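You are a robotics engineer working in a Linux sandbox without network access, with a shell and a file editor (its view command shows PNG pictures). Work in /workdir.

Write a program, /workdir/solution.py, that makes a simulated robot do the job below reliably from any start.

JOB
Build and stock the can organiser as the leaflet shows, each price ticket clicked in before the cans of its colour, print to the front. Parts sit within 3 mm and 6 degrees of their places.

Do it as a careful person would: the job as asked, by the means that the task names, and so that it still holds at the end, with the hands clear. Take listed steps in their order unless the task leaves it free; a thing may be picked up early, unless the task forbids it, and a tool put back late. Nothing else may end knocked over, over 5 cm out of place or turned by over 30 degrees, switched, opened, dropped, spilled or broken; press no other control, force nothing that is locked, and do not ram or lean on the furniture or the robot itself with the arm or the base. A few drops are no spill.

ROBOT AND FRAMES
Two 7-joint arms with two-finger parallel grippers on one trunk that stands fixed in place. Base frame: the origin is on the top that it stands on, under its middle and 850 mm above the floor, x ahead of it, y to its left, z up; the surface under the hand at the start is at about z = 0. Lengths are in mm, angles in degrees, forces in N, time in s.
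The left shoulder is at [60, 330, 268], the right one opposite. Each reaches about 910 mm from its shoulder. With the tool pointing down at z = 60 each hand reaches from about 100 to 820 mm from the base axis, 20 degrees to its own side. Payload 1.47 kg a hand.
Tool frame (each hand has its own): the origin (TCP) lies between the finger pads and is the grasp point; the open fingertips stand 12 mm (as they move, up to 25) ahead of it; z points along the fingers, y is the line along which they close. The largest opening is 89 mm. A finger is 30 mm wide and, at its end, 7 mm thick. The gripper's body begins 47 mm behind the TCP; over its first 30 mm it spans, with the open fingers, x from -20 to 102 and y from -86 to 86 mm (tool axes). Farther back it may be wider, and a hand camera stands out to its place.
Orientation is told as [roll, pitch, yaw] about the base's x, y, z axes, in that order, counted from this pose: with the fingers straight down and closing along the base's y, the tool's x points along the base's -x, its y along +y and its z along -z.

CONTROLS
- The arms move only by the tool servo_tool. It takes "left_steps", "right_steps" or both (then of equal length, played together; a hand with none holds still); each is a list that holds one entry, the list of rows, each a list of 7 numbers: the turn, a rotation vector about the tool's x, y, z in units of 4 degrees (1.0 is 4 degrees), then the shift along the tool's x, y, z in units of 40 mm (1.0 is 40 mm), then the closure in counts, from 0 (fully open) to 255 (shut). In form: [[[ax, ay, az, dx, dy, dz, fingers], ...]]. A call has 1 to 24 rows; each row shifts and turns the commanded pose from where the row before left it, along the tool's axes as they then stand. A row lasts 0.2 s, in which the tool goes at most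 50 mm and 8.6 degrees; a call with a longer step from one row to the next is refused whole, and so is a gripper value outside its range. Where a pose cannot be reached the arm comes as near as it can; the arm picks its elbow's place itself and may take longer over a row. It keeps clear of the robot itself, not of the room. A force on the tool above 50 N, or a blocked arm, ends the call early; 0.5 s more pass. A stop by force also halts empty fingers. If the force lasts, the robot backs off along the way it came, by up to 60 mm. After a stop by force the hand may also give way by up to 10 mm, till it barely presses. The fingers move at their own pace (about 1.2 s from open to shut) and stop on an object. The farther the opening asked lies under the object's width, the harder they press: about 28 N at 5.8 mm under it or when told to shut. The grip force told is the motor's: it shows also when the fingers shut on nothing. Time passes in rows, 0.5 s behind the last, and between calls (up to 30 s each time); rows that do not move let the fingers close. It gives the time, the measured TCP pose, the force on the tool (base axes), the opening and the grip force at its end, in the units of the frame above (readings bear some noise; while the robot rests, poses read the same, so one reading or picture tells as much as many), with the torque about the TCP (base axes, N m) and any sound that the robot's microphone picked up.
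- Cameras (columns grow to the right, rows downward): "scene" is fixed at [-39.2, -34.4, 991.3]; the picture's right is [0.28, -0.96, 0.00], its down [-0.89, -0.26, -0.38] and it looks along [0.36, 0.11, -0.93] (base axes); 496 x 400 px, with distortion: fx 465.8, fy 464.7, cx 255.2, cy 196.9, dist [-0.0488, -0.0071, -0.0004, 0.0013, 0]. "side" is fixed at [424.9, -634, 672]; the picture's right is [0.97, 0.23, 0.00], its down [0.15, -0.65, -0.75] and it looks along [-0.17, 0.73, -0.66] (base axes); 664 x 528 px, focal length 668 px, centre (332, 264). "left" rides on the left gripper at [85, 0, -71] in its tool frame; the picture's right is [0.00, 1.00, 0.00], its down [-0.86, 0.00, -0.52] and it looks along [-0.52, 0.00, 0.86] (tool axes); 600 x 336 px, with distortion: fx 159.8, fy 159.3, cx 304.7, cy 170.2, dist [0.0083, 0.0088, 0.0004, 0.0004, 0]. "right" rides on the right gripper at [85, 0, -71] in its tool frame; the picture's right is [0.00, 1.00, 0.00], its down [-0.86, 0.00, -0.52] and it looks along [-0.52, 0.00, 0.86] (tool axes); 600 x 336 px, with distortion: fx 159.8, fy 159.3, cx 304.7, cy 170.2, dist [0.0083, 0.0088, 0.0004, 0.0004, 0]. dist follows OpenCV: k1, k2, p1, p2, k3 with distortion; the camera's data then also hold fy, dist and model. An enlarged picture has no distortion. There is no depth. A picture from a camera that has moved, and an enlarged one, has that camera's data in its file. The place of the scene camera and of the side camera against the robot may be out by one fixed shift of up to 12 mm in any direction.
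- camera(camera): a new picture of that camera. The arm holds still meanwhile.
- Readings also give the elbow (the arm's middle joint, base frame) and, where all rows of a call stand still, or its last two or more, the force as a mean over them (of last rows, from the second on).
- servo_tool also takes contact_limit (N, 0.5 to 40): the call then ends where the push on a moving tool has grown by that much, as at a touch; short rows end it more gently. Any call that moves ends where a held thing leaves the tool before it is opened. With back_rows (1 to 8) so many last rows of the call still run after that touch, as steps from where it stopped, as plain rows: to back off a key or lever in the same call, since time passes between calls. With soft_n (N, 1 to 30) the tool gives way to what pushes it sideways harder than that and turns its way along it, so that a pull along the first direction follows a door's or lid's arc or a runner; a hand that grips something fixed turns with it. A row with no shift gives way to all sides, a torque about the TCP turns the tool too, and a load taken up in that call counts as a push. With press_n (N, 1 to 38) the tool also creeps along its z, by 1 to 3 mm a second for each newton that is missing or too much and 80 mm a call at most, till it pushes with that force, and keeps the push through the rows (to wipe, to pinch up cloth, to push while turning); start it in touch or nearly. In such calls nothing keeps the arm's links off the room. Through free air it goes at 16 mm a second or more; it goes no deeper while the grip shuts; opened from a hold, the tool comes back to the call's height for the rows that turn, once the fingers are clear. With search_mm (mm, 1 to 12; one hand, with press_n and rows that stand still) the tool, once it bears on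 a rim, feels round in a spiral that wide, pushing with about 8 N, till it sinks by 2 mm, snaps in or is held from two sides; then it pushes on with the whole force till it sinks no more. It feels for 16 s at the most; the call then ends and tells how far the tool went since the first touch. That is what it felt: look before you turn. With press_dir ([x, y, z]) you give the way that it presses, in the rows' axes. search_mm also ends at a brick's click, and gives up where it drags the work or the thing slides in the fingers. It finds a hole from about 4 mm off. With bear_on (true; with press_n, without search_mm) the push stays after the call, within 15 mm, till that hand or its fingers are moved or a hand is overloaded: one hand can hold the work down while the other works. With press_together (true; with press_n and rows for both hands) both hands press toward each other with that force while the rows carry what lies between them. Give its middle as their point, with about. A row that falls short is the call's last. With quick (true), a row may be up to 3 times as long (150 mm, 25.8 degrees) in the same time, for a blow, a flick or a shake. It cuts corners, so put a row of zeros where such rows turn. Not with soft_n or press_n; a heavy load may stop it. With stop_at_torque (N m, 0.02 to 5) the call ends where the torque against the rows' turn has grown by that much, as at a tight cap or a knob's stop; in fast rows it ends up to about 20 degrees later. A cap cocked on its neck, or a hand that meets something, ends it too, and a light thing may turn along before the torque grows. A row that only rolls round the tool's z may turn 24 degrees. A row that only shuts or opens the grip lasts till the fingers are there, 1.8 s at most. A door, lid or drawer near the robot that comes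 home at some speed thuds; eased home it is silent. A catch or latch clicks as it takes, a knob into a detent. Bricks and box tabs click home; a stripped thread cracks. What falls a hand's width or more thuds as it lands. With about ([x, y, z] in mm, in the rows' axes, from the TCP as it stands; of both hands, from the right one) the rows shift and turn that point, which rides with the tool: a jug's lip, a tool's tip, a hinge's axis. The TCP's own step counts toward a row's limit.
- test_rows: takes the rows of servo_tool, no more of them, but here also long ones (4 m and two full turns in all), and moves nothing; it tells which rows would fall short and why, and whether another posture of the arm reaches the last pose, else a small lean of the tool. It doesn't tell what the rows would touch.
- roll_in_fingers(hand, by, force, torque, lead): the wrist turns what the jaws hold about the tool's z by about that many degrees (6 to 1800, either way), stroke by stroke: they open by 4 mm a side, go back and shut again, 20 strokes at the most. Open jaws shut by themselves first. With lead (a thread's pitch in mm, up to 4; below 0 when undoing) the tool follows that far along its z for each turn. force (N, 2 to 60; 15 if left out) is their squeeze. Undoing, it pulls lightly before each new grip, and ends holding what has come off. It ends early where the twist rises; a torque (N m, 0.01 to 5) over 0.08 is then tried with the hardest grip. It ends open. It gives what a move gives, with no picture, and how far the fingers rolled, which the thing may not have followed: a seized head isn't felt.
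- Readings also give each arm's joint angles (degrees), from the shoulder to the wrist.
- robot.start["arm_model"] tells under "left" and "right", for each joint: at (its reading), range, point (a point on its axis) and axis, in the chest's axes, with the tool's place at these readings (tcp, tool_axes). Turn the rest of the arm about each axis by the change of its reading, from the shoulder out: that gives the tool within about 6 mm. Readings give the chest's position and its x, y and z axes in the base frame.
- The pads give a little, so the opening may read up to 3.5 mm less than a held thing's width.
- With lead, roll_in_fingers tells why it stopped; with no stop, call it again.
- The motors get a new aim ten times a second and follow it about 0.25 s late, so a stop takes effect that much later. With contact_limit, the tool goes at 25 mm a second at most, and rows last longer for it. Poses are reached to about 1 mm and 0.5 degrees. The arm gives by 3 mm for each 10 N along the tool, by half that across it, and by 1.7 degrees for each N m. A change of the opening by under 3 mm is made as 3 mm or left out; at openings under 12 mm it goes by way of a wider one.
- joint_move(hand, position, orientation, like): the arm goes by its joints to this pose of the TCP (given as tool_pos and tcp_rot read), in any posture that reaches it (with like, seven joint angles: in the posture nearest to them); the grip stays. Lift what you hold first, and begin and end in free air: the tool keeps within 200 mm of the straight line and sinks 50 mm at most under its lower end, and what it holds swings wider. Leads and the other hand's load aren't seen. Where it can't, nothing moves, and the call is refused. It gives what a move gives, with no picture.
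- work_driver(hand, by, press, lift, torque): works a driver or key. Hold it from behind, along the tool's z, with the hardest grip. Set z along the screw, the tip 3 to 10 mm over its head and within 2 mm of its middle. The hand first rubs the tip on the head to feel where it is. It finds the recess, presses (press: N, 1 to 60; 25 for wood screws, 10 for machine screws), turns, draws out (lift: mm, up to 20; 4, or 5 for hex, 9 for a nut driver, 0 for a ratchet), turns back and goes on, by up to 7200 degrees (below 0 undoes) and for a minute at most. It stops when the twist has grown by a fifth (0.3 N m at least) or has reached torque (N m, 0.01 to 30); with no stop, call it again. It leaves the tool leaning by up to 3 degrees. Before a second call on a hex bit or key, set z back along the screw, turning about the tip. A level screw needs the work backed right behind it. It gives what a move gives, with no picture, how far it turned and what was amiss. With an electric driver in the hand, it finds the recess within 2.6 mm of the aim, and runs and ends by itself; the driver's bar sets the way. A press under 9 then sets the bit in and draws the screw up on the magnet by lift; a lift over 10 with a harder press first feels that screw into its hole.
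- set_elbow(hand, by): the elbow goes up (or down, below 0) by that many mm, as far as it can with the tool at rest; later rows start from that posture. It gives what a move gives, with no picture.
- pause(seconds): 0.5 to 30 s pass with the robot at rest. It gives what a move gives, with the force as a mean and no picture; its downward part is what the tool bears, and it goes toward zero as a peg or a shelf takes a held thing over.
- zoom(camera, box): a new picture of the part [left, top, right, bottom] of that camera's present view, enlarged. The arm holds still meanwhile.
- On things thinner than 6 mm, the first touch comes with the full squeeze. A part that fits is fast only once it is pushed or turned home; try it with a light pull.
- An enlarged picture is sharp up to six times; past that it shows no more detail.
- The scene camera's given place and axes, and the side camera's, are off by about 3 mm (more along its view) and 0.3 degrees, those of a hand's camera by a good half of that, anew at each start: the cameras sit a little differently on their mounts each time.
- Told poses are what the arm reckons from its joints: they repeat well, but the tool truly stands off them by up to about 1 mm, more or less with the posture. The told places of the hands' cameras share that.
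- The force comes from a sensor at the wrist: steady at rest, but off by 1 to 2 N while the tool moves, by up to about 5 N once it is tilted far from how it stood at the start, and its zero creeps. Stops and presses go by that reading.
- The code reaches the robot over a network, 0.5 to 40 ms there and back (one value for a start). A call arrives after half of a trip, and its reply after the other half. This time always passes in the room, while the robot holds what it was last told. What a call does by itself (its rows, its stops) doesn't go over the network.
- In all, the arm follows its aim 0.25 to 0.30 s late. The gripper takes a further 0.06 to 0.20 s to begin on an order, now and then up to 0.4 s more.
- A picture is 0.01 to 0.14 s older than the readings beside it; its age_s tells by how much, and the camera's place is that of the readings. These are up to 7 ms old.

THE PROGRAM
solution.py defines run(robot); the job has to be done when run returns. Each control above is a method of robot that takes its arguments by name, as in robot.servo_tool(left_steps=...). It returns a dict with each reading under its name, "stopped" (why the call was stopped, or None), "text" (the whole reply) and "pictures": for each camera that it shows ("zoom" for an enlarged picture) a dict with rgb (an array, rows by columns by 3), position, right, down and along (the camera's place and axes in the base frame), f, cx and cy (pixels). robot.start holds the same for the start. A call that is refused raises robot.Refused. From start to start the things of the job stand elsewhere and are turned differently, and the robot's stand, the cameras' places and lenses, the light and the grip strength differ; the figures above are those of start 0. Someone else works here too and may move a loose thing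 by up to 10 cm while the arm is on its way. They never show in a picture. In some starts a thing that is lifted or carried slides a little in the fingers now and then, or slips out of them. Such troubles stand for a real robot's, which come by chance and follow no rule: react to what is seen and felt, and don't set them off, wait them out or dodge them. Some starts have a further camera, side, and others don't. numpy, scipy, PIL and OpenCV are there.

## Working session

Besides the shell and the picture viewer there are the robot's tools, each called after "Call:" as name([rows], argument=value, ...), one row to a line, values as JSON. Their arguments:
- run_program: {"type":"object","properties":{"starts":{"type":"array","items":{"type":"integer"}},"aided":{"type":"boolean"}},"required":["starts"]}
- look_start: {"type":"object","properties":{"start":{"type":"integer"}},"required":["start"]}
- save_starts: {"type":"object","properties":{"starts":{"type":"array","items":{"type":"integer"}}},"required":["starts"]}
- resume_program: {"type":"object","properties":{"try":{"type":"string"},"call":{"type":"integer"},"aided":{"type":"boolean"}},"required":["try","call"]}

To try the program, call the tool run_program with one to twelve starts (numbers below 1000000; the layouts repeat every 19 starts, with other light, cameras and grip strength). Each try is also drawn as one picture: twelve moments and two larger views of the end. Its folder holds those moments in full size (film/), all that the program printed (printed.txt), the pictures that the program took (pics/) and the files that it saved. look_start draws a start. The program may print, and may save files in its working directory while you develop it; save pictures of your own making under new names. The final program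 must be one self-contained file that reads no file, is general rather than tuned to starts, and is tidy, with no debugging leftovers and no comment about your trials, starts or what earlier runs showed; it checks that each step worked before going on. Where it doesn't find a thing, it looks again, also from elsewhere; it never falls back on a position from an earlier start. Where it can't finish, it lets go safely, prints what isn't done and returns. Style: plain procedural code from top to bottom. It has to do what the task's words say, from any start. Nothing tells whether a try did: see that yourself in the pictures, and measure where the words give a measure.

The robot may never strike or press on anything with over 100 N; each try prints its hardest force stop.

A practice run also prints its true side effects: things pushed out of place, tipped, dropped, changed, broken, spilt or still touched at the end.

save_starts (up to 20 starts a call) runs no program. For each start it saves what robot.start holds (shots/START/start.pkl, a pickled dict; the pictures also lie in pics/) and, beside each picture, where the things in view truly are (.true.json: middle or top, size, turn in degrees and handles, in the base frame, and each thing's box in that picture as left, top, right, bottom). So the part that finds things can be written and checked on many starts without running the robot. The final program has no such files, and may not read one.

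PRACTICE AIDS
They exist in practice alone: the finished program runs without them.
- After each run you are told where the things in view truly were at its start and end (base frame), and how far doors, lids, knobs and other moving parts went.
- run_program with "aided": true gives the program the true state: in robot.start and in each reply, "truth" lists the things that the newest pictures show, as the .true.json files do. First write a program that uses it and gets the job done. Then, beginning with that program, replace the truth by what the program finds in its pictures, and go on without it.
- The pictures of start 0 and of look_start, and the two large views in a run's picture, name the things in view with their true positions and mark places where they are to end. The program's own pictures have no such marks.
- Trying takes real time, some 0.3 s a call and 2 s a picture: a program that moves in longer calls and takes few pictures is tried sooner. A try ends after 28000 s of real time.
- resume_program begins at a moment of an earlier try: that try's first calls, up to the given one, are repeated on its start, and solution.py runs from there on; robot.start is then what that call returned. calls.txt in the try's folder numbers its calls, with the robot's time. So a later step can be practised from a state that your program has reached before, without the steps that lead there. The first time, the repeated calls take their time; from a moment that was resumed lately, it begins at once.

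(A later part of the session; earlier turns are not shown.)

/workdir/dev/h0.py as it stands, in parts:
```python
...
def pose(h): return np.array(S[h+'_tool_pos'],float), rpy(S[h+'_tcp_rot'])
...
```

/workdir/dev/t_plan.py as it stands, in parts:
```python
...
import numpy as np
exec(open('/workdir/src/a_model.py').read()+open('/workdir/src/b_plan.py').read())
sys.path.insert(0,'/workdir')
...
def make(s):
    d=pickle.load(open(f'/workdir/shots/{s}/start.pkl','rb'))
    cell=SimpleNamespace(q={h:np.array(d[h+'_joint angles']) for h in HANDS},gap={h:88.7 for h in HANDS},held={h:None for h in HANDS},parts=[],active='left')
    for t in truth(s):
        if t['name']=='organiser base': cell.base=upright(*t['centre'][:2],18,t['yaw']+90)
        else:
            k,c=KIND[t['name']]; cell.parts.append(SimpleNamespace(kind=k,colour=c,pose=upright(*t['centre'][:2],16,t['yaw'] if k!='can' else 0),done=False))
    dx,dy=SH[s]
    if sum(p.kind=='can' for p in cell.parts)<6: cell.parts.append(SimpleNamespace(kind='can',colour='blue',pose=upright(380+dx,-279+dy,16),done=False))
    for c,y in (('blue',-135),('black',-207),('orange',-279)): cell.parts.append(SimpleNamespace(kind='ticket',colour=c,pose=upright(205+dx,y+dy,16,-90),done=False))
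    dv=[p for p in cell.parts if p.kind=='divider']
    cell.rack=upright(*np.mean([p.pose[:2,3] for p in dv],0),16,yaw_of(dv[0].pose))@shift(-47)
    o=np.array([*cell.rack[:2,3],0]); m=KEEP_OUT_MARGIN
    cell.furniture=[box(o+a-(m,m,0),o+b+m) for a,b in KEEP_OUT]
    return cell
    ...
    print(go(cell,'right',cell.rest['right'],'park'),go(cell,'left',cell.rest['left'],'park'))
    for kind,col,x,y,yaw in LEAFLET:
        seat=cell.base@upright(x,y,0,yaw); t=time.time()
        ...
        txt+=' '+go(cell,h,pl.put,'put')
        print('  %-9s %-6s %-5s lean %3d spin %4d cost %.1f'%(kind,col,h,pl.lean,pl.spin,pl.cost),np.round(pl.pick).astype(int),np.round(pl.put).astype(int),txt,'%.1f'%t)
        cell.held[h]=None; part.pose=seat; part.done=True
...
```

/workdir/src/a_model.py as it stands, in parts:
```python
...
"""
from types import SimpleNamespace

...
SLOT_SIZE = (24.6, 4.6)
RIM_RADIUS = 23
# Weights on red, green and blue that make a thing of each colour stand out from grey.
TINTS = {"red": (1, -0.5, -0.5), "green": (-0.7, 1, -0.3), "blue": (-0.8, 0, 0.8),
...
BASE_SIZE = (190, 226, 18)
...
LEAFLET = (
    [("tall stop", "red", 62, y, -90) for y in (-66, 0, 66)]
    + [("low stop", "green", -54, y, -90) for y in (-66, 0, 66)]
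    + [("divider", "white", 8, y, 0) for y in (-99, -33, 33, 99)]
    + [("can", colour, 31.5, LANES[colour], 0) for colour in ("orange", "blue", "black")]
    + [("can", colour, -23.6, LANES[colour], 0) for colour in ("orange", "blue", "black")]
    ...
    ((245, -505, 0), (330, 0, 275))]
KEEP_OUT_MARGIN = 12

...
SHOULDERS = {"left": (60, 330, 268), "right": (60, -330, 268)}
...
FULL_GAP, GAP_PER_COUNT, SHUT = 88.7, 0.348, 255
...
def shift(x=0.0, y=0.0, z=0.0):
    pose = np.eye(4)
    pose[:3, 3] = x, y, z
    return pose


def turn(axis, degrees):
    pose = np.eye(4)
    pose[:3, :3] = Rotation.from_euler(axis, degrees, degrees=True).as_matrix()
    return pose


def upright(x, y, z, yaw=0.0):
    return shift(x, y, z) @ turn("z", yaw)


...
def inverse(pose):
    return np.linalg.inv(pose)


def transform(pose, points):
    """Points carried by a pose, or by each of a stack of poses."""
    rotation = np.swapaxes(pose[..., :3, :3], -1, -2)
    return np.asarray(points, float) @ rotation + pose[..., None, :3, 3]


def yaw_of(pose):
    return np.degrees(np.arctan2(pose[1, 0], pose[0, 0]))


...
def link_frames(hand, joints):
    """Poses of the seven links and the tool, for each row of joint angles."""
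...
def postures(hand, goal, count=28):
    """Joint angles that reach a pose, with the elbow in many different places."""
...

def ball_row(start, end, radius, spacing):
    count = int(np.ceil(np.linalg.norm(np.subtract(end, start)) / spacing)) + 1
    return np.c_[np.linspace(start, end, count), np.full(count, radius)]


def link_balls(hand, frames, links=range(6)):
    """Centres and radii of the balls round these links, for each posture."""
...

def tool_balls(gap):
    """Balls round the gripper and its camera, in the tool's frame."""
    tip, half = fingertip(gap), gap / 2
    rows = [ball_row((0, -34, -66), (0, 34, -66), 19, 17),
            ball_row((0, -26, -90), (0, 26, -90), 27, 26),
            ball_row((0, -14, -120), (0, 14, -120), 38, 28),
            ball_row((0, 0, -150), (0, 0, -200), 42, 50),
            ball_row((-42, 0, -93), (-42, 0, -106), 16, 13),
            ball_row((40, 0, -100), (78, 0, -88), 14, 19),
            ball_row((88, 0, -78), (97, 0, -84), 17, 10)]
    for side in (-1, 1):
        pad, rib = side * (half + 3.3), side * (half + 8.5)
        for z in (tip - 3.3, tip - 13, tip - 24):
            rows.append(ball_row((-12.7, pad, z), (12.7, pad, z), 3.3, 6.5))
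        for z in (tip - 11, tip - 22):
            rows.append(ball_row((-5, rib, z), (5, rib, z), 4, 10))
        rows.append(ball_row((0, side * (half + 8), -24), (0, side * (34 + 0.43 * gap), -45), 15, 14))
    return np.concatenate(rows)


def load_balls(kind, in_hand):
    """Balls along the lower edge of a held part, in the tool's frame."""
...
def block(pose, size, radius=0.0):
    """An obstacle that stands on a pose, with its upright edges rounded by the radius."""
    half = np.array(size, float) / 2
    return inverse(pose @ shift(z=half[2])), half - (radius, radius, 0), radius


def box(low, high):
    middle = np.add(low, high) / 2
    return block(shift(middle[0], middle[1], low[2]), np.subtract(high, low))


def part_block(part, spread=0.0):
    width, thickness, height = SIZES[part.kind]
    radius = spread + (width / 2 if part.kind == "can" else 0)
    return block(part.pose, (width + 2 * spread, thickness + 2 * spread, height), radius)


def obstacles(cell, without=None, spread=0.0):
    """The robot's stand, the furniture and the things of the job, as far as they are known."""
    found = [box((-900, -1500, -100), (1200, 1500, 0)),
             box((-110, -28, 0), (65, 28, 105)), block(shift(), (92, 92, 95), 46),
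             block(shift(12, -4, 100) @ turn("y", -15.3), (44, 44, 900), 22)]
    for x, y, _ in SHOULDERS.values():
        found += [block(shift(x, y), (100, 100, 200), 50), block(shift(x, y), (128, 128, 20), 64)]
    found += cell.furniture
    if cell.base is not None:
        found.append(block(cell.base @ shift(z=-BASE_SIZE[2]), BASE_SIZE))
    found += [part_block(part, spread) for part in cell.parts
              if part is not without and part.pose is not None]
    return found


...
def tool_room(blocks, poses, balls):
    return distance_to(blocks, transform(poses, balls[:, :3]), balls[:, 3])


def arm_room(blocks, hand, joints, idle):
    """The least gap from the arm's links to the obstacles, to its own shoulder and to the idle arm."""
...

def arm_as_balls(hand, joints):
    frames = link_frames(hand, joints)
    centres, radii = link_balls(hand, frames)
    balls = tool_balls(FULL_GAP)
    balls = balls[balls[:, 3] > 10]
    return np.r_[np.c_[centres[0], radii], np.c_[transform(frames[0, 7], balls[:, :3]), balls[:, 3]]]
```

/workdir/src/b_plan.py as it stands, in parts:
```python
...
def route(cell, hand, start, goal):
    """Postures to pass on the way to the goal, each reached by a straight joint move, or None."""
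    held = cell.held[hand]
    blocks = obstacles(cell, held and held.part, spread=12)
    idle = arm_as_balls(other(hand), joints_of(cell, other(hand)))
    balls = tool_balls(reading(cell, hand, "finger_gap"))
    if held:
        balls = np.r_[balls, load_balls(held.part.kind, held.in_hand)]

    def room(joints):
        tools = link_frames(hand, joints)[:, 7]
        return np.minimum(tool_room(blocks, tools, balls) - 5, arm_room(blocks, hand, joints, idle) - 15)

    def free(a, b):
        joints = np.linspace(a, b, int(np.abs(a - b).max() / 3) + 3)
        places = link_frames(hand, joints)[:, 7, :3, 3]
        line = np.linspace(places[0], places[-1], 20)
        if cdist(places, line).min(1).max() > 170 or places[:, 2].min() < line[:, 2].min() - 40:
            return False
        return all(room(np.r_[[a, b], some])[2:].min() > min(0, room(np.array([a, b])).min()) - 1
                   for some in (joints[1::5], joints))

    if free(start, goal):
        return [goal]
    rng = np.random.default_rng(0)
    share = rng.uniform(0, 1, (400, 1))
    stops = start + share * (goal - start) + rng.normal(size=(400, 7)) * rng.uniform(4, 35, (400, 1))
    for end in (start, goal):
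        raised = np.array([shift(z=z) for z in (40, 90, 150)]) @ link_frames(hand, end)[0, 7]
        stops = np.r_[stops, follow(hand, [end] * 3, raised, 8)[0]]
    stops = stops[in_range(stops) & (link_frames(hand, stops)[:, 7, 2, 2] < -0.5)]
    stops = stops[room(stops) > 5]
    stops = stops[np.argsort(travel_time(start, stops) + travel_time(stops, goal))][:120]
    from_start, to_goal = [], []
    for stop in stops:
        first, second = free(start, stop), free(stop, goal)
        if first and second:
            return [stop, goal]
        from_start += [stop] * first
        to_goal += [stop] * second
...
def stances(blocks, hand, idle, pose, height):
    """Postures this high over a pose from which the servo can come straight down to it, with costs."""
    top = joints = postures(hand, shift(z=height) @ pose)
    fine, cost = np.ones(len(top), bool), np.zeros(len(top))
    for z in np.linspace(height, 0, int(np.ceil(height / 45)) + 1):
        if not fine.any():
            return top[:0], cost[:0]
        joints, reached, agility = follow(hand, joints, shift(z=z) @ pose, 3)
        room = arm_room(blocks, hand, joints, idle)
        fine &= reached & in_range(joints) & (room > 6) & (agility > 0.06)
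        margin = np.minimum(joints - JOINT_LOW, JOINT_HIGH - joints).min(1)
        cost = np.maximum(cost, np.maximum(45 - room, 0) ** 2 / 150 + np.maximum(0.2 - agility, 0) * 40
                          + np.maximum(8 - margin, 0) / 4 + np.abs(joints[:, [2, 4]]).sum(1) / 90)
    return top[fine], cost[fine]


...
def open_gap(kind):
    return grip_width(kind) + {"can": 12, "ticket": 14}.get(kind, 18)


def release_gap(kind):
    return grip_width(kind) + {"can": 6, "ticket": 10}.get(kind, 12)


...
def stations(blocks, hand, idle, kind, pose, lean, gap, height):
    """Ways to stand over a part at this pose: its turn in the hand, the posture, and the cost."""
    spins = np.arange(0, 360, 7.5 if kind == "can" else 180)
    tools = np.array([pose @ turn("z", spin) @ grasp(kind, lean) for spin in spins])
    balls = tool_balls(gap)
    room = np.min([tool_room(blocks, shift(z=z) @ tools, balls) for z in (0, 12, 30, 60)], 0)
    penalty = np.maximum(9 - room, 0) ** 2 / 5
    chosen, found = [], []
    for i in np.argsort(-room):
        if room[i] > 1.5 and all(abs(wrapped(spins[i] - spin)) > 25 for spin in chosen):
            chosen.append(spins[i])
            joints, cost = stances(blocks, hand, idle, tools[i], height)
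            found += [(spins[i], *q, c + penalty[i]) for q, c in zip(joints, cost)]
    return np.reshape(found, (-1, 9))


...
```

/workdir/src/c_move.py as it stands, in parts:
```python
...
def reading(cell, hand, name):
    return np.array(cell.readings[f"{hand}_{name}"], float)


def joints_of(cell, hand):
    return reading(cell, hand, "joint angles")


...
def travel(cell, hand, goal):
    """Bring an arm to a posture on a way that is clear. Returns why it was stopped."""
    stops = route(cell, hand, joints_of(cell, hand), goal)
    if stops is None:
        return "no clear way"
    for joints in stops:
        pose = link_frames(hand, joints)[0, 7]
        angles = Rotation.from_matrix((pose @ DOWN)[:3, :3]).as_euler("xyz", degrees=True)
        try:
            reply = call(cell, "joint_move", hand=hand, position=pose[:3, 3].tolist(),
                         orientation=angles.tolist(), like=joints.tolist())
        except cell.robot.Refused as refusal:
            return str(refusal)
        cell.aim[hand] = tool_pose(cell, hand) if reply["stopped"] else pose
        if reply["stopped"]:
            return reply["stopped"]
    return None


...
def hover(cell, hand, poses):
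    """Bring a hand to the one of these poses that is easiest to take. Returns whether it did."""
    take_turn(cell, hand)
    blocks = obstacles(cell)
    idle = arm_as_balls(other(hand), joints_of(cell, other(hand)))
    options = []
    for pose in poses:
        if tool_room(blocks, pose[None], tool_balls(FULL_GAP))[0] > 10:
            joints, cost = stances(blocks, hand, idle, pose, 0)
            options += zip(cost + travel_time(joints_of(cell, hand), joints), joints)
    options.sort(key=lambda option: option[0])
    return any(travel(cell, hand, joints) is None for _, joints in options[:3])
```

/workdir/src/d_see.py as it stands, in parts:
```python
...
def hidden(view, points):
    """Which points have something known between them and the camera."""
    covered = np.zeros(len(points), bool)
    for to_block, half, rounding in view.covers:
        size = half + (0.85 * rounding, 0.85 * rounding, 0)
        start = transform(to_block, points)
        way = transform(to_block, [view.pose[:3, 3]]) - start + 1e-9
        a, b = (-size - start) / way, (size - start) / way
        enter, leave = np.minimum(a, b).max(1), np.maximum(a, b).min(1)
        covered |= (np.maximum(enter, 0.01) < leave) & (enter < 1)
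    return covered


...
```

View /workdir/v/a.png

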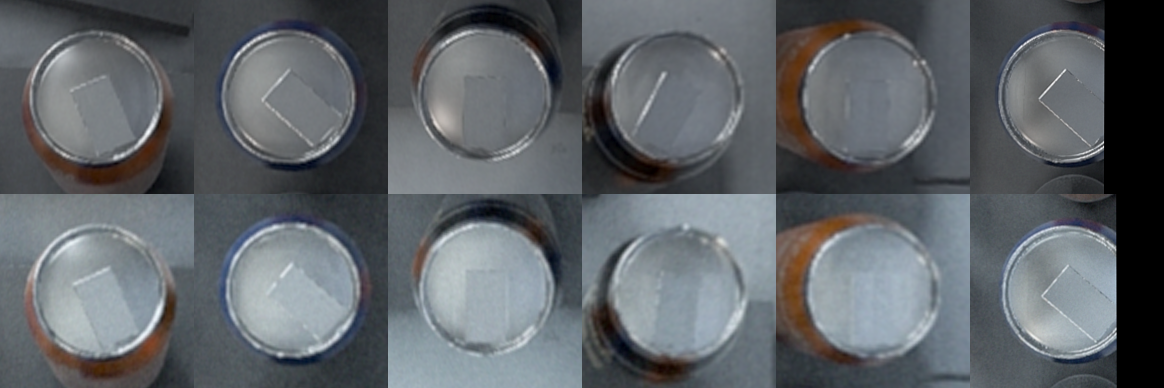

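```bash
cd /workdir; python3 - <<'EOF'
import re
s=open('src/a_model.py').read()
s=s.replace('RIM_RADIUS = 23\n','RIM_RADIUS = 22.2\n')
s=s.replace('''[("tall stop", "red", 62, y, -90) for y in (-66, 0, 66)]''','''[("tall stop", "red", 62, y, -90) for y in (0, -66, 66)]''')
s=s.replace('KEEP_OUT_MARGIN = 12','KEEP_OUT_MARGIN = 15')
s=s.replace('''    half = np.array(size, float) / 2
    return inverse(pose @ shift(z=half[2])), half - (radius, radius, 0), radius
''','''    half = np.array(size, float) / 2
    centre = pose @ shift(z=half[2])
    return SimpleNamespace(inward=inverse(centre), half=half - (radius, radius, 0), radius=radius,
                           middle=centre[:3, 3], extent=np.abs(centre[:3, :3]) @ half)
''')
a=s.index('def obstacles('); b=s.index('def arm_as_balls')
s=s[:a]+'''def stand_blocks():
    """The table top, the camera mast with its foot, and the arms' pedestals."""
    found = [box((-900, -1500, -100), (1200, 1500, 0)),
             box((-110, -28, 0), (65, 28, 105)), block(shift(), (92, 92, 95), 46),
             block(shift(12, -4, 100) @ turn("y", -15.3), (70, 70, 900), 35)]
    for x, y, _ in SHOULDERS.values():
        found += [block(shift(x, y), (100, 100, 168), 50), block(shift(x, y), (128, 128, 20), 64)]
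    return found


def obstacles(cell, without=None, spread=0.0):
    """The robot's stand, the furniture and the things of the job, as far as they are known."""
    found = stand_blocks() + cell.furniture
    if cell.base is not None:
        found.append(block(cell.base @ shift(z=-BASE_SIZE[2]), BASE_SIZE))
    return found + [part_block(part, spread) for part in cell.parts if part is not without]


def gaps(blocks, centres, radii):
    """For each set of balls, its gap to each of the obstacles, up to 60 mm."""
    found = np.full((len(centres), len(blocks)), 60.0)
    low, high = (centres - radii[:, None]).min((0, 1)), (centres + radii[:, None]).max((0, 1))
    for i, item in enumerate(blocks):
        if (np.abs(np.clip(item.middle, low, high) - item.middle) - item.extent).max() > 60:
            continue
        x, y, z = (np.abs(transform(item.inward, centres.reshape(-1, 3))) - item.half).T
        flat = (np.sqrt(np.maximum(x, 0) ** 2 + np.maximum(y, 0) ** 2)
                + np.minimum(np.maximum(x, y), 0) - item.radius)
        gap = np.sqrt(np.maximum(flat, 0) ** 2 + np.maximum(z, 0) ** 2) + np.minimum(np.maximum(flat, z), 0)
        found[:, i] = np.minimum((gap.reshape(len(centres), -1) - radii).min(1), 60)
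    return found


def tool_gaps(blocks, poses, balls):
    return gaps(blocks, transform(poses, balls[:, :3]), balls[:, 3])


def arm_gaps(blocks, hand, joints, idle):
    """For each posture, the arm's gaps to the obstacles, to its own shoulder and to the idle arm."""
    frames = link_frames(hand, joints)
    centres, radii = link_balls(hand, frames, range(1, 6))
    body = tool_balls(50)
    body = body[body[:, 3] > 10]
    whole = np.concatenate([centres, transform(frames[:, 7], body[:, :3])], 1)
    sizes = np.r_[radii, body[:, 3]]
    other_arm = (cdist(whole.reshape(-1, 3), idle[:, :3]) - idle[:, 3]).min(1).reshape(len(whole), -1)
    shoulder, shoulder_radii = link_balls(hand, frames, (0, 1))
    wrist = len(link_balls(hand, frames[:1], (1, 2, 3))[1]) + 2
    own = np.linalg.norm(whole[:, wrist:, None] - shoulder[:, None], axis=3) - shoulder_radii
    return np.c_[gaps(blocks, centres, radii), (own.min(2) - sizes[wrist:]).min(1),
                 (other_arm - sizes).min(1)]


'''+s[b:]
s=s.replace('''def tool_balls(gap):''','''@lru_cache(None)
def tool_balls(gap):''').replace('''def ball_row(''','''@lru_cache(None)
def ball_row(''').replace('from types import SimpleNamespace','from functools import lru_cache\nfrom types import SimpleNamespace')
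open('src/a_model.py','w').write(s)

s=open('src/b_plan.py').read()
a=s.index('    balls = tool_balls(reading('); b=s.index('    if free(start, goal):')
s=s[:a]+'''    balls = tool_balls(round(float(reading(cell, hand, "finger_gap"))))
    if held:
        balls = np.r_[balls, load_balls(held.part.kind, held.in_hand)]

    def spare(joints):
        tools = link_frames(hand, joints)[:, 7]
        return np.c_[tool_gaps(blocks, tools, balls) - 8, arm_gaps(blocks, hand, joints, idle) - 15]

    def free(a, b):
        joints = np.linspace(a, b, int(np.abs(a - b).max() / 3) + 3)
        allowed = np.minimum(spare(joints[[0, -1]]).min(0), 0) - 2
        return all((spare(some) > allowed).all() for some in (joints[1::5], joints))

'''+s[b:]
s=s.replace("stops = stops[room(stops) > 5]","stops = stops[spare(stops).min(1) > 8]")
s=s.replace("room = arm_room(blocks, hand, joints, idle)","room = arm_gaps(blocks, hand, joints, idle).min(1)")
s=s.replace("room = np.min([tool_room(blocks, shift(z=z) @ tools, balls) for z in (0, 12, 30, 60)], 0)","room = np.min([tool_gaps(blocks, shift(z=z) @ tools, balls) for z in (0, 12, 30, 60)], (0, 2))")
s=s.replace('''{"can": 12, "ticket": 14}.get(kind, 18)''','''{"can": 12, "ticket": 12}.get(kind, 18)''').replace('''{"can": 6, "ticket": 10}.get(kind, 12)''','''{"can": 6, "ticket": 6}.get(kind, 12)''')
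s=s.replace('''    top = joints = postures(hand, shift(z=height) @ pose)
''','''    top = joints = postures(hand, shift(z=height) @ pose)
''')
s=s.replace("        if not fine.any():\n","        if not fine.any():\n")
open('src/b_plan.py','w').write(s)

s=open('src/c_move.py').read()
s=s.replace('''    stops = route(cell, hand, joints_of(cell, hand), goal)
    if stops is None:
        return "no clear way"
    for joints in stops:
''','''    corners = route(cell, hand, joints_of(cell, hand), goal)
    if corners is None:
        return "no clear way"
    # Only on short moves does the arm surely keep to the straight line between two postures.
    stops = [joints_of(cell, hand)]
    for corner in corners:
        places = link_frames(hand, np.linspace(stops[-1], corner, 9))[:, 7, :3, 3]
        length = np.linalg.norm(np.diff(places, axis=0), axis=1).sum()
        count = int(max(length / 230, np.abs(corner - stops[-1])[:6].max() / 50)) + 1
        stops += list(np.linspace(stops[-1], corner, count + 1)[1:])
    for joints in stops[1:]:
''')
s=s.replace("if tool_room(blocks, pose[None], tool_balls(FULL_GAP))[0] > 10:","if tool_gaps(blocks, pose[None], tool_balls(FULL_GAP)).min() > 10:")
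open('src/c_move.py','w').write(s)

s=open('src/d_see.py').read()
s=s.replace('''    for to_block, half, rounding in view.covers:
        size = half + (0.85 * rounding, 0.85 * rounding, 0)
        start = transform(to_block, points)
        way = transform(to_block, [view.pose[:3, 3]]) - start + 1e-9
''','''    for item in view.covers:
        size = item.half + (item.radius, item.radius, 0)
        start = transform(item.inward, points)
        way = transform(item.inward, [view.pose[:3, 3]]) - start + 1e-9
''')
open('src/d_see.py','w').write(s)
s=open('dev/t_plan.py').read()
s=s.replace("upright(205+dx,y+dy,16,-90)","upright(200+dx,y+dy,16,-90)")
s=s.replace("    for kind,col,x,y,yaw in LEAFLET:","    if abs(yaw_of(cell.base))<45 and cell.base[1,3]>190: cell.base[0,3]=max(cell.base[0,3],314)\n    for kind,col,x,y,yaw in LEAFLET:")
s=s.replace("        print('  %-9s","        if pl.cost>16 or pl.lean or ':2' in txt or ':3' in txt: print('  %-9s")
open('dev/t_plan.py','w').write(s)
EOF
(python3 dev/t_plan.py 0 2 4 7 > /tmp/p1.txt 2>&1 &) ; python3 dev/t_plan.py 9 12 15 18 > /tmp/p2.txt 2>&1; sleep 5; cat /tmp/p1.txt /tmp/p2.txt | cut -c1-190
```

```text
layout 0 rack [308. 307.] 0 rest [array([ -5., -24.,   3., 108.,   1.,  95., 134.]), array([  1., -23.,   3., 108.,   1.,  95., 134.])]
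park:1/6.8s park:1/7.0s
  tall stop red    right lean   0 spin    0 cost 6.5 [ 75  43  -3  62   2  75 162] [ 52  -4  -4 128   0  56 137] park:1/1.5s pick:2/3.0s put:2/2.5s 0.3
  tall stop red    right lean  15 spin    0 cost 6.9 [ 71  46   5  61   1  58 -16] [ 56   7  -1 119  13  43 -45]  pick:2/4.4s put:1/1.8s 0.1
  low stop  green  right lean  15 spin    0 cost 7.0 [ 62  46  24  70 -17  52  -4] [ 67   0   1 135  11  32 -32]  pick:1/1.9s put:1/1.9s 0.2
  divider   white  right lean -15 spin    0 cost 8.2 [  72   40   -6   72  -12   63 -107] [  68   -9   -6  139  -20   44 -105]  pick:1/2.0s put:1/2.0s 0.4
  can       blue   right lean   0 spin  -30 cost 18.3 [ 13 -30  -3 141  -2  69 -49] [ 55 -18   2 131   1  67  26]  pick:1/2.9s put:1/2.2s 1.8
  ticket    blue   right lean   0 spin    0 cost 17.5 [  58  -48   -3  161   -3   66 -123] [  63  -20    2  143    1   57 -117]  pick:1/5.3s put:1/1.1s 1.6
  FAIL ticket orange [ 200. -279.] [207.  56.]
  FAIL ticket black [ 200. -207.] [206. 122.]
real 15.622265815734863
layout 2 rack [312. 308.] 3 rest [array([ -5., -24.,   3., 108.,   1.,  95., 134.]), array([  1., -23.,   3., 108.,   1.,  95., 134.])]
park:1/6.6s park:1/6.9s
  tall stop red    right lean   0 spin    0 cost 8.8 [ 70  43   5  62  -4  75 -18] [ 68 -17   2 141   1  56  75] park:1/2.4s pick:2/4.4s put:1/2.6s 0.1
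  tall stop red    right lean  15 spin    0 cost 6.8 [ 67  46  10  62  -3  59 -18] [ 51 -12   7 138 -16  48  74]  pick:1/2.6s put:1/2.5s 0.2
  low stop  green  right lean  15 spin    0 cost 8.1 [ 62  45  24  71 -16  52  -8] [ 71  11  -7 118 -17  47  81]  pick:1/2.3s put:1/2.5s 0.2
  divider   white  right lean  15 spin    0 cost 6.1 [ 70  29  -6  90 -13  55  69] [145  14 -71 119  11  72 163]  pick:1/1.1s put:1/2.6s 0.4
  can       blue   right lean   0 spin   90 cost 21.7 [ 13 -30  -3 141  -2  69 -49] [ 71  -5   3 118   0  66  18]  pick:1/5.2s put:1/2.0s 2.2
  can       black  right lean   0 spin   45 cost 19.0 [ 21 -53  -6 154  -5  79  33] [ 62   4  -4 109   0  68 123]  pick:1/1.6s put:1/2.5s 3.1
  ticket    blue   right lean   0 spin    0 cost 19.5 [103 -63 -41 159 -36  80 -91] [ 78   9  -4 112   1  59 -11]  pick:1/5.3s put:1/2.3s 1.3
  FAIL ticket orange [ 200. -279.] [259. 152.]
  FAIL ticket black [ 200. -207.] [325. 146.]
real 13.837058782577515
layout 4 rack [308. 307.] 0 rest [array([-35., -13.,   3.,  99.,   1.,  94., 134.]), array([  1., -23.,   3., 108.,   1.,  95., 134.])]
park:1/6.6s park:2/4.0s
  low stop  green  left  lean  15 spin    0 cost 10.9 [  4 -73 -50 165 -33  85 -99] [ 69 -75 -51 169 -42  68 -29]  pick:1/1.7s put:1/2.1s 0.5
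  low stop  green  left  lean -15 spin    0 cost 9.9 [  3 -69 -52 164 -64  77 -97] [ 59 -66 -38 166 -44  89 -36]  pick:1/2.1s put:1/1.9s 0.4
  divider   white  left  lean  15 spin    0 cost 9.6 [  0 -39 -33 161 -19  41 -16] [ 41 -51 -18 169 -28  51  46]  pick:1/3.2s put:1/1.9s 0.4
  can       blue   left  lean   0 spin  -30 cost 17.8 [ 55   9  -4 103   1  68 112] [ 28 -42   1 149   1  74  61]  pick:1/2.5s put:1/1.6s 2.4
  can       black  left  lean   0 spin   -7 cost 17.2 [ 59  -2   3 115   0  66  39] [  4 -52  -3 153  -2  79 -26]  pick:1/1.4s put:1/1.9s 3.2
  ticket    blue   left  lean   0 spin    0 cost 16.5 [  66  -32   -4  153   -2   59 -116] [  83  -67  -37  161  -34   82 -107]  pick:1/2.5s put:1/1.3s 1.4
  FAIL ticket orange [200. -79.] [234. 262.]
  FAIL ticket black [200.  -7.] [232. 328.]
real 16.551210403442383
layout 7 rack [314. 311.] 2 rest [array([-14., -23.,   3., 107.,   1.,  95., 134.]), array([  1., -23.,   3., 108.,   1.,  95., 134.])]
park:1/6.7s park:1/6.9s
  tall stop red    right lean  15 spin    0 cost 6.9 [ 70  41   5  69   2  56 -20] [ 46  -1  -1 127  16  44 -59]  pick:1/4.1s put:1/1.8s 0.3
  tall stop red    right lean  30 spin    0 cost 7.3 [ 71  47   4  66  10  39 -25] [ 59  12  -6 117  38  33 -68]  pick:1/1.9s put:1/1.6s 0.5
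  low stop  green  right lean  15 spin    0 cost 6.7 [ 57  42  27  78 -18  50  -6] [ 63  -1   0 136  14  34 -41]  pick:1/1.8s put:1/1.8s 0.3
  low stop  green  right lean  30 spin    0 cost 10.7 [ 49  55  44  72 -41  37   5] [105   6 -38 133  49  21 -68]  pick:2/2.4s put:2/3.0s 0.4
  divider   white  right lean  15 spin    0 cost 7.3 [ 79  41 -17  72  -3  62  66] [ 62  -9  -6 140 -20  42  67]  pick:1/3.5s put:1/2.0s 0.4
  divider   white  right lean  30 spin    0 cost 8.4 [ 78  51  -8  59 -25  63  81] [ 68  -1  -2 134 -43  41  94]  pick:1/2.3s put:1/2.2s 0.6
  can       blue   right lean   0 spin  -30 cost 24.4 [ 22 -27  -3 139  -2  68 -41] [ 55  -7   3 121   0  66  24] park:1/2.4s pick:2/4.9s put:1/1.9s 2.0
  can       black  right lean   0 spin  -15 cost 17.8 [ 23 -49   1 152   1  76  39] [61 14  4 95 -1 71 93]  pick:1/1.4s put:1/1.9s 3.3
  FAIL ticket orange [ 200. -229.] [236.  99.]
  ticket    black  right lean   0 spin    0 cost 19.7 [  20  -59   27  163   24   74 -152] [  67   12    4  108   -1   60 -112]  pick:1/1.6s put:1/2.1s 1.2
real 15.550074577331543
layout 9 rack [296. 307.] -5 rest [array([-21., -21.,   3., 106.,   1.,  95., 134.]), array([  1., -23.,   3., 108.,   1.,  95., 134.])]
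park:1/6.6s park:3/4.3s
  low stop  green  right lean   0 spin    0 cost 18.7 [ 61  57  40  52 -33  80   7] [ 67   0   4 129   0  51 -17] park:1/5.1s pick:1/3.3s put:2/2.7s 0.8
  low stop  green  right lean  15 spin    0 cost 16.0 [ 60  62  46  50 -43  66  10] [ 70   3   2 131   7  32 -21]  pick:2/2.8s put:2/2.8s 0.9
  low stop  green  right lean  45 spin    0 cost 18.5 [ 59  60  32  66 -47  18  20] [ 15  22  63 139  25 -15 -46]  pick:2/2.4s put:2/2.6s 0.6
  divider   white  left  lean   0 spin    0 cost 8.7 [  6 -36  -4 159  -2  57  -1] [ 51 -20   2 146   1  53  49] park:2/5.0s pick:1/3.5s put:1/1.6s 0.3
  can       blue   left  lean   0 spin  -30 cost 17.8 [ 61  26  -4  79   2  75 117] [ 51 -34   2 144   1  70  80]  pick:1/2.2s put:1/1.9s 2.0
  can       black  left  lean   0 spin  -30 cost 18.7 [ 62  16   5  94  -1  71 128] [ 30 -55   1 155   1  80  57]  pick:1/1.6s put:1/2.1s 2.5
  FAIL ticket orange [ 200. -179.] [186. 155.]
  FAIL ticket black [ 200. -107.] [190. 221.]
real 18.395489931106567
layout 12 rack [302. 314.] 0 rest [array([-30., -17.,   3., 102.,   1.,  94., 134.]), array([  1., -23.,   3., 108.,   1.,  95., 134.])]
park:1/6.5s park:2/3.1s
  tall stop red    left  lean  15 spin    0 cost 11.0 [-36 -49  -4 165 -18  55  61] [  28  -43  -15  156   -5   80 -158]  pick:1/2.8s put:1/5.4s 0.6
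  low stop  green  left  lean  30 spin    0 cost 15.3 [  -8  -59  -46  166  -13   81 -116] [ 41 -28 -13 164 -52  27  76]  pick:1/1.4s put:1/4.8s 0.7
  low stop  green  left  lean -15 spin    0 cost 9.6 [-39 -45 -15 164  -1  71  41] [  59  -38  -23  163  -34   46 -115]  pick:1/2.3s put:1/4.0s 0.4
  FAIL divider white [349. 380.] [420. 234.]
  divider   white  left  lean -15 spin    0 cost 8.9 [-40 -25  -1 155  15  40 128] [ 49 -46  -4 163 -13  76 -36]  pick:1/1.9s put:2/4.6s 0.5
  can       blue   left  lean   0 spin  -30 cost 23.0 [ 51  17   5  92  -2  71 116] [ 18 -23   3 136   1  67 143]  pick:1/1.7s put:1/1.5s 2.0
  can       black  left  lean   0 spin  -30 cost 19.6 [ 53   7  12 105  -2  68 126] [ 32 -49   2 152   1  77 156]  pick:1/1.3s put:1/1.7s 3.2
  FAIL ticket blue [200.  15.] [392. 145.]
  ticket    orange left  lean   0 spin    0 cost 17.4 [  70    4    3  118    0   57 -107] [ 32 -26   3 148   2  58 -53]  pick:1/6.3s put:1/1.7s 1.5
real 16.791343450546265
layout 15 rack [301. 312.] 1 rest [array([-36., -12.,   3.,  98.,   1.,  94., 134.]), array([  1., -23.,   3., 108.,   1.,  95., 134.])]
park:1/6.5s park:2/1.9s
  divider   white  left  lean  15 spin    0 cost 8.0 [-41 -24  14 154  20  37 -41] [ -7 -42  30 163  23  42   3]  pick:1/2.8s put:1/1.5s 0.3
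  can       blue   left  lean   0 spin  -30 cost 20.9 [ 51  15  -4  94   1  70 107] [ 30 -34  -3 144  -2  70  57]  pick:1/2.6s put:1/1.6s 1.9
real 13.460088729858398
layout 18 rack [309. 315.] -5 rest [array([ -6., -24.,   3., 108.,   1.,  95., 134.]), array([  1., -23.,   3., 108.,   1.,  95., 134.])]
park:1/6.6s park:1/7.0s
  tall stop red    right lean  15 spin    0 cost 8.0 [ 71  50   5  54  -1  61 -11] [ 53 -19   7 145 -15  51  82]  pick:1/2.6s put:1/2.6s 0.3
  low stop  green  right lean  15 spin    0 cost 7.0 [ 58  54  37  61 -32  59   6] [ 58   5   7 125 -21  49  91]  pick:1/2.1s put:1/2.4s 0.2
  can       blue   right lean   0 spin   90 cost 26.7 [ 34 -32 -21 141 -12  70 -40] [ 72  -9   2 123   0  66  27]  pick:1/1.1s put:1/2.0s 1.8
  can       black  right lean   0 spin   45 cost 19.7 [ 68 -68 -35 152 -32  92  68] [ 62  -4  -4 117   0  66 131]  pick:1/1.8s put:1/1.9s 2.7
  ticket    blue   right lean   0 spin    0 cost 19.7 [103 -63 -41 159 -36  80 -91] [ 78   5  -4 117   0  58  -2]  pick:1/5.4s put:1/2.5s 1.6
  FAIL ticket orange [ 200. -279.] [251. 123.]
  FAIL ticket black [ 200. -207.] [315. 108.]
real 13.55973482131958
```

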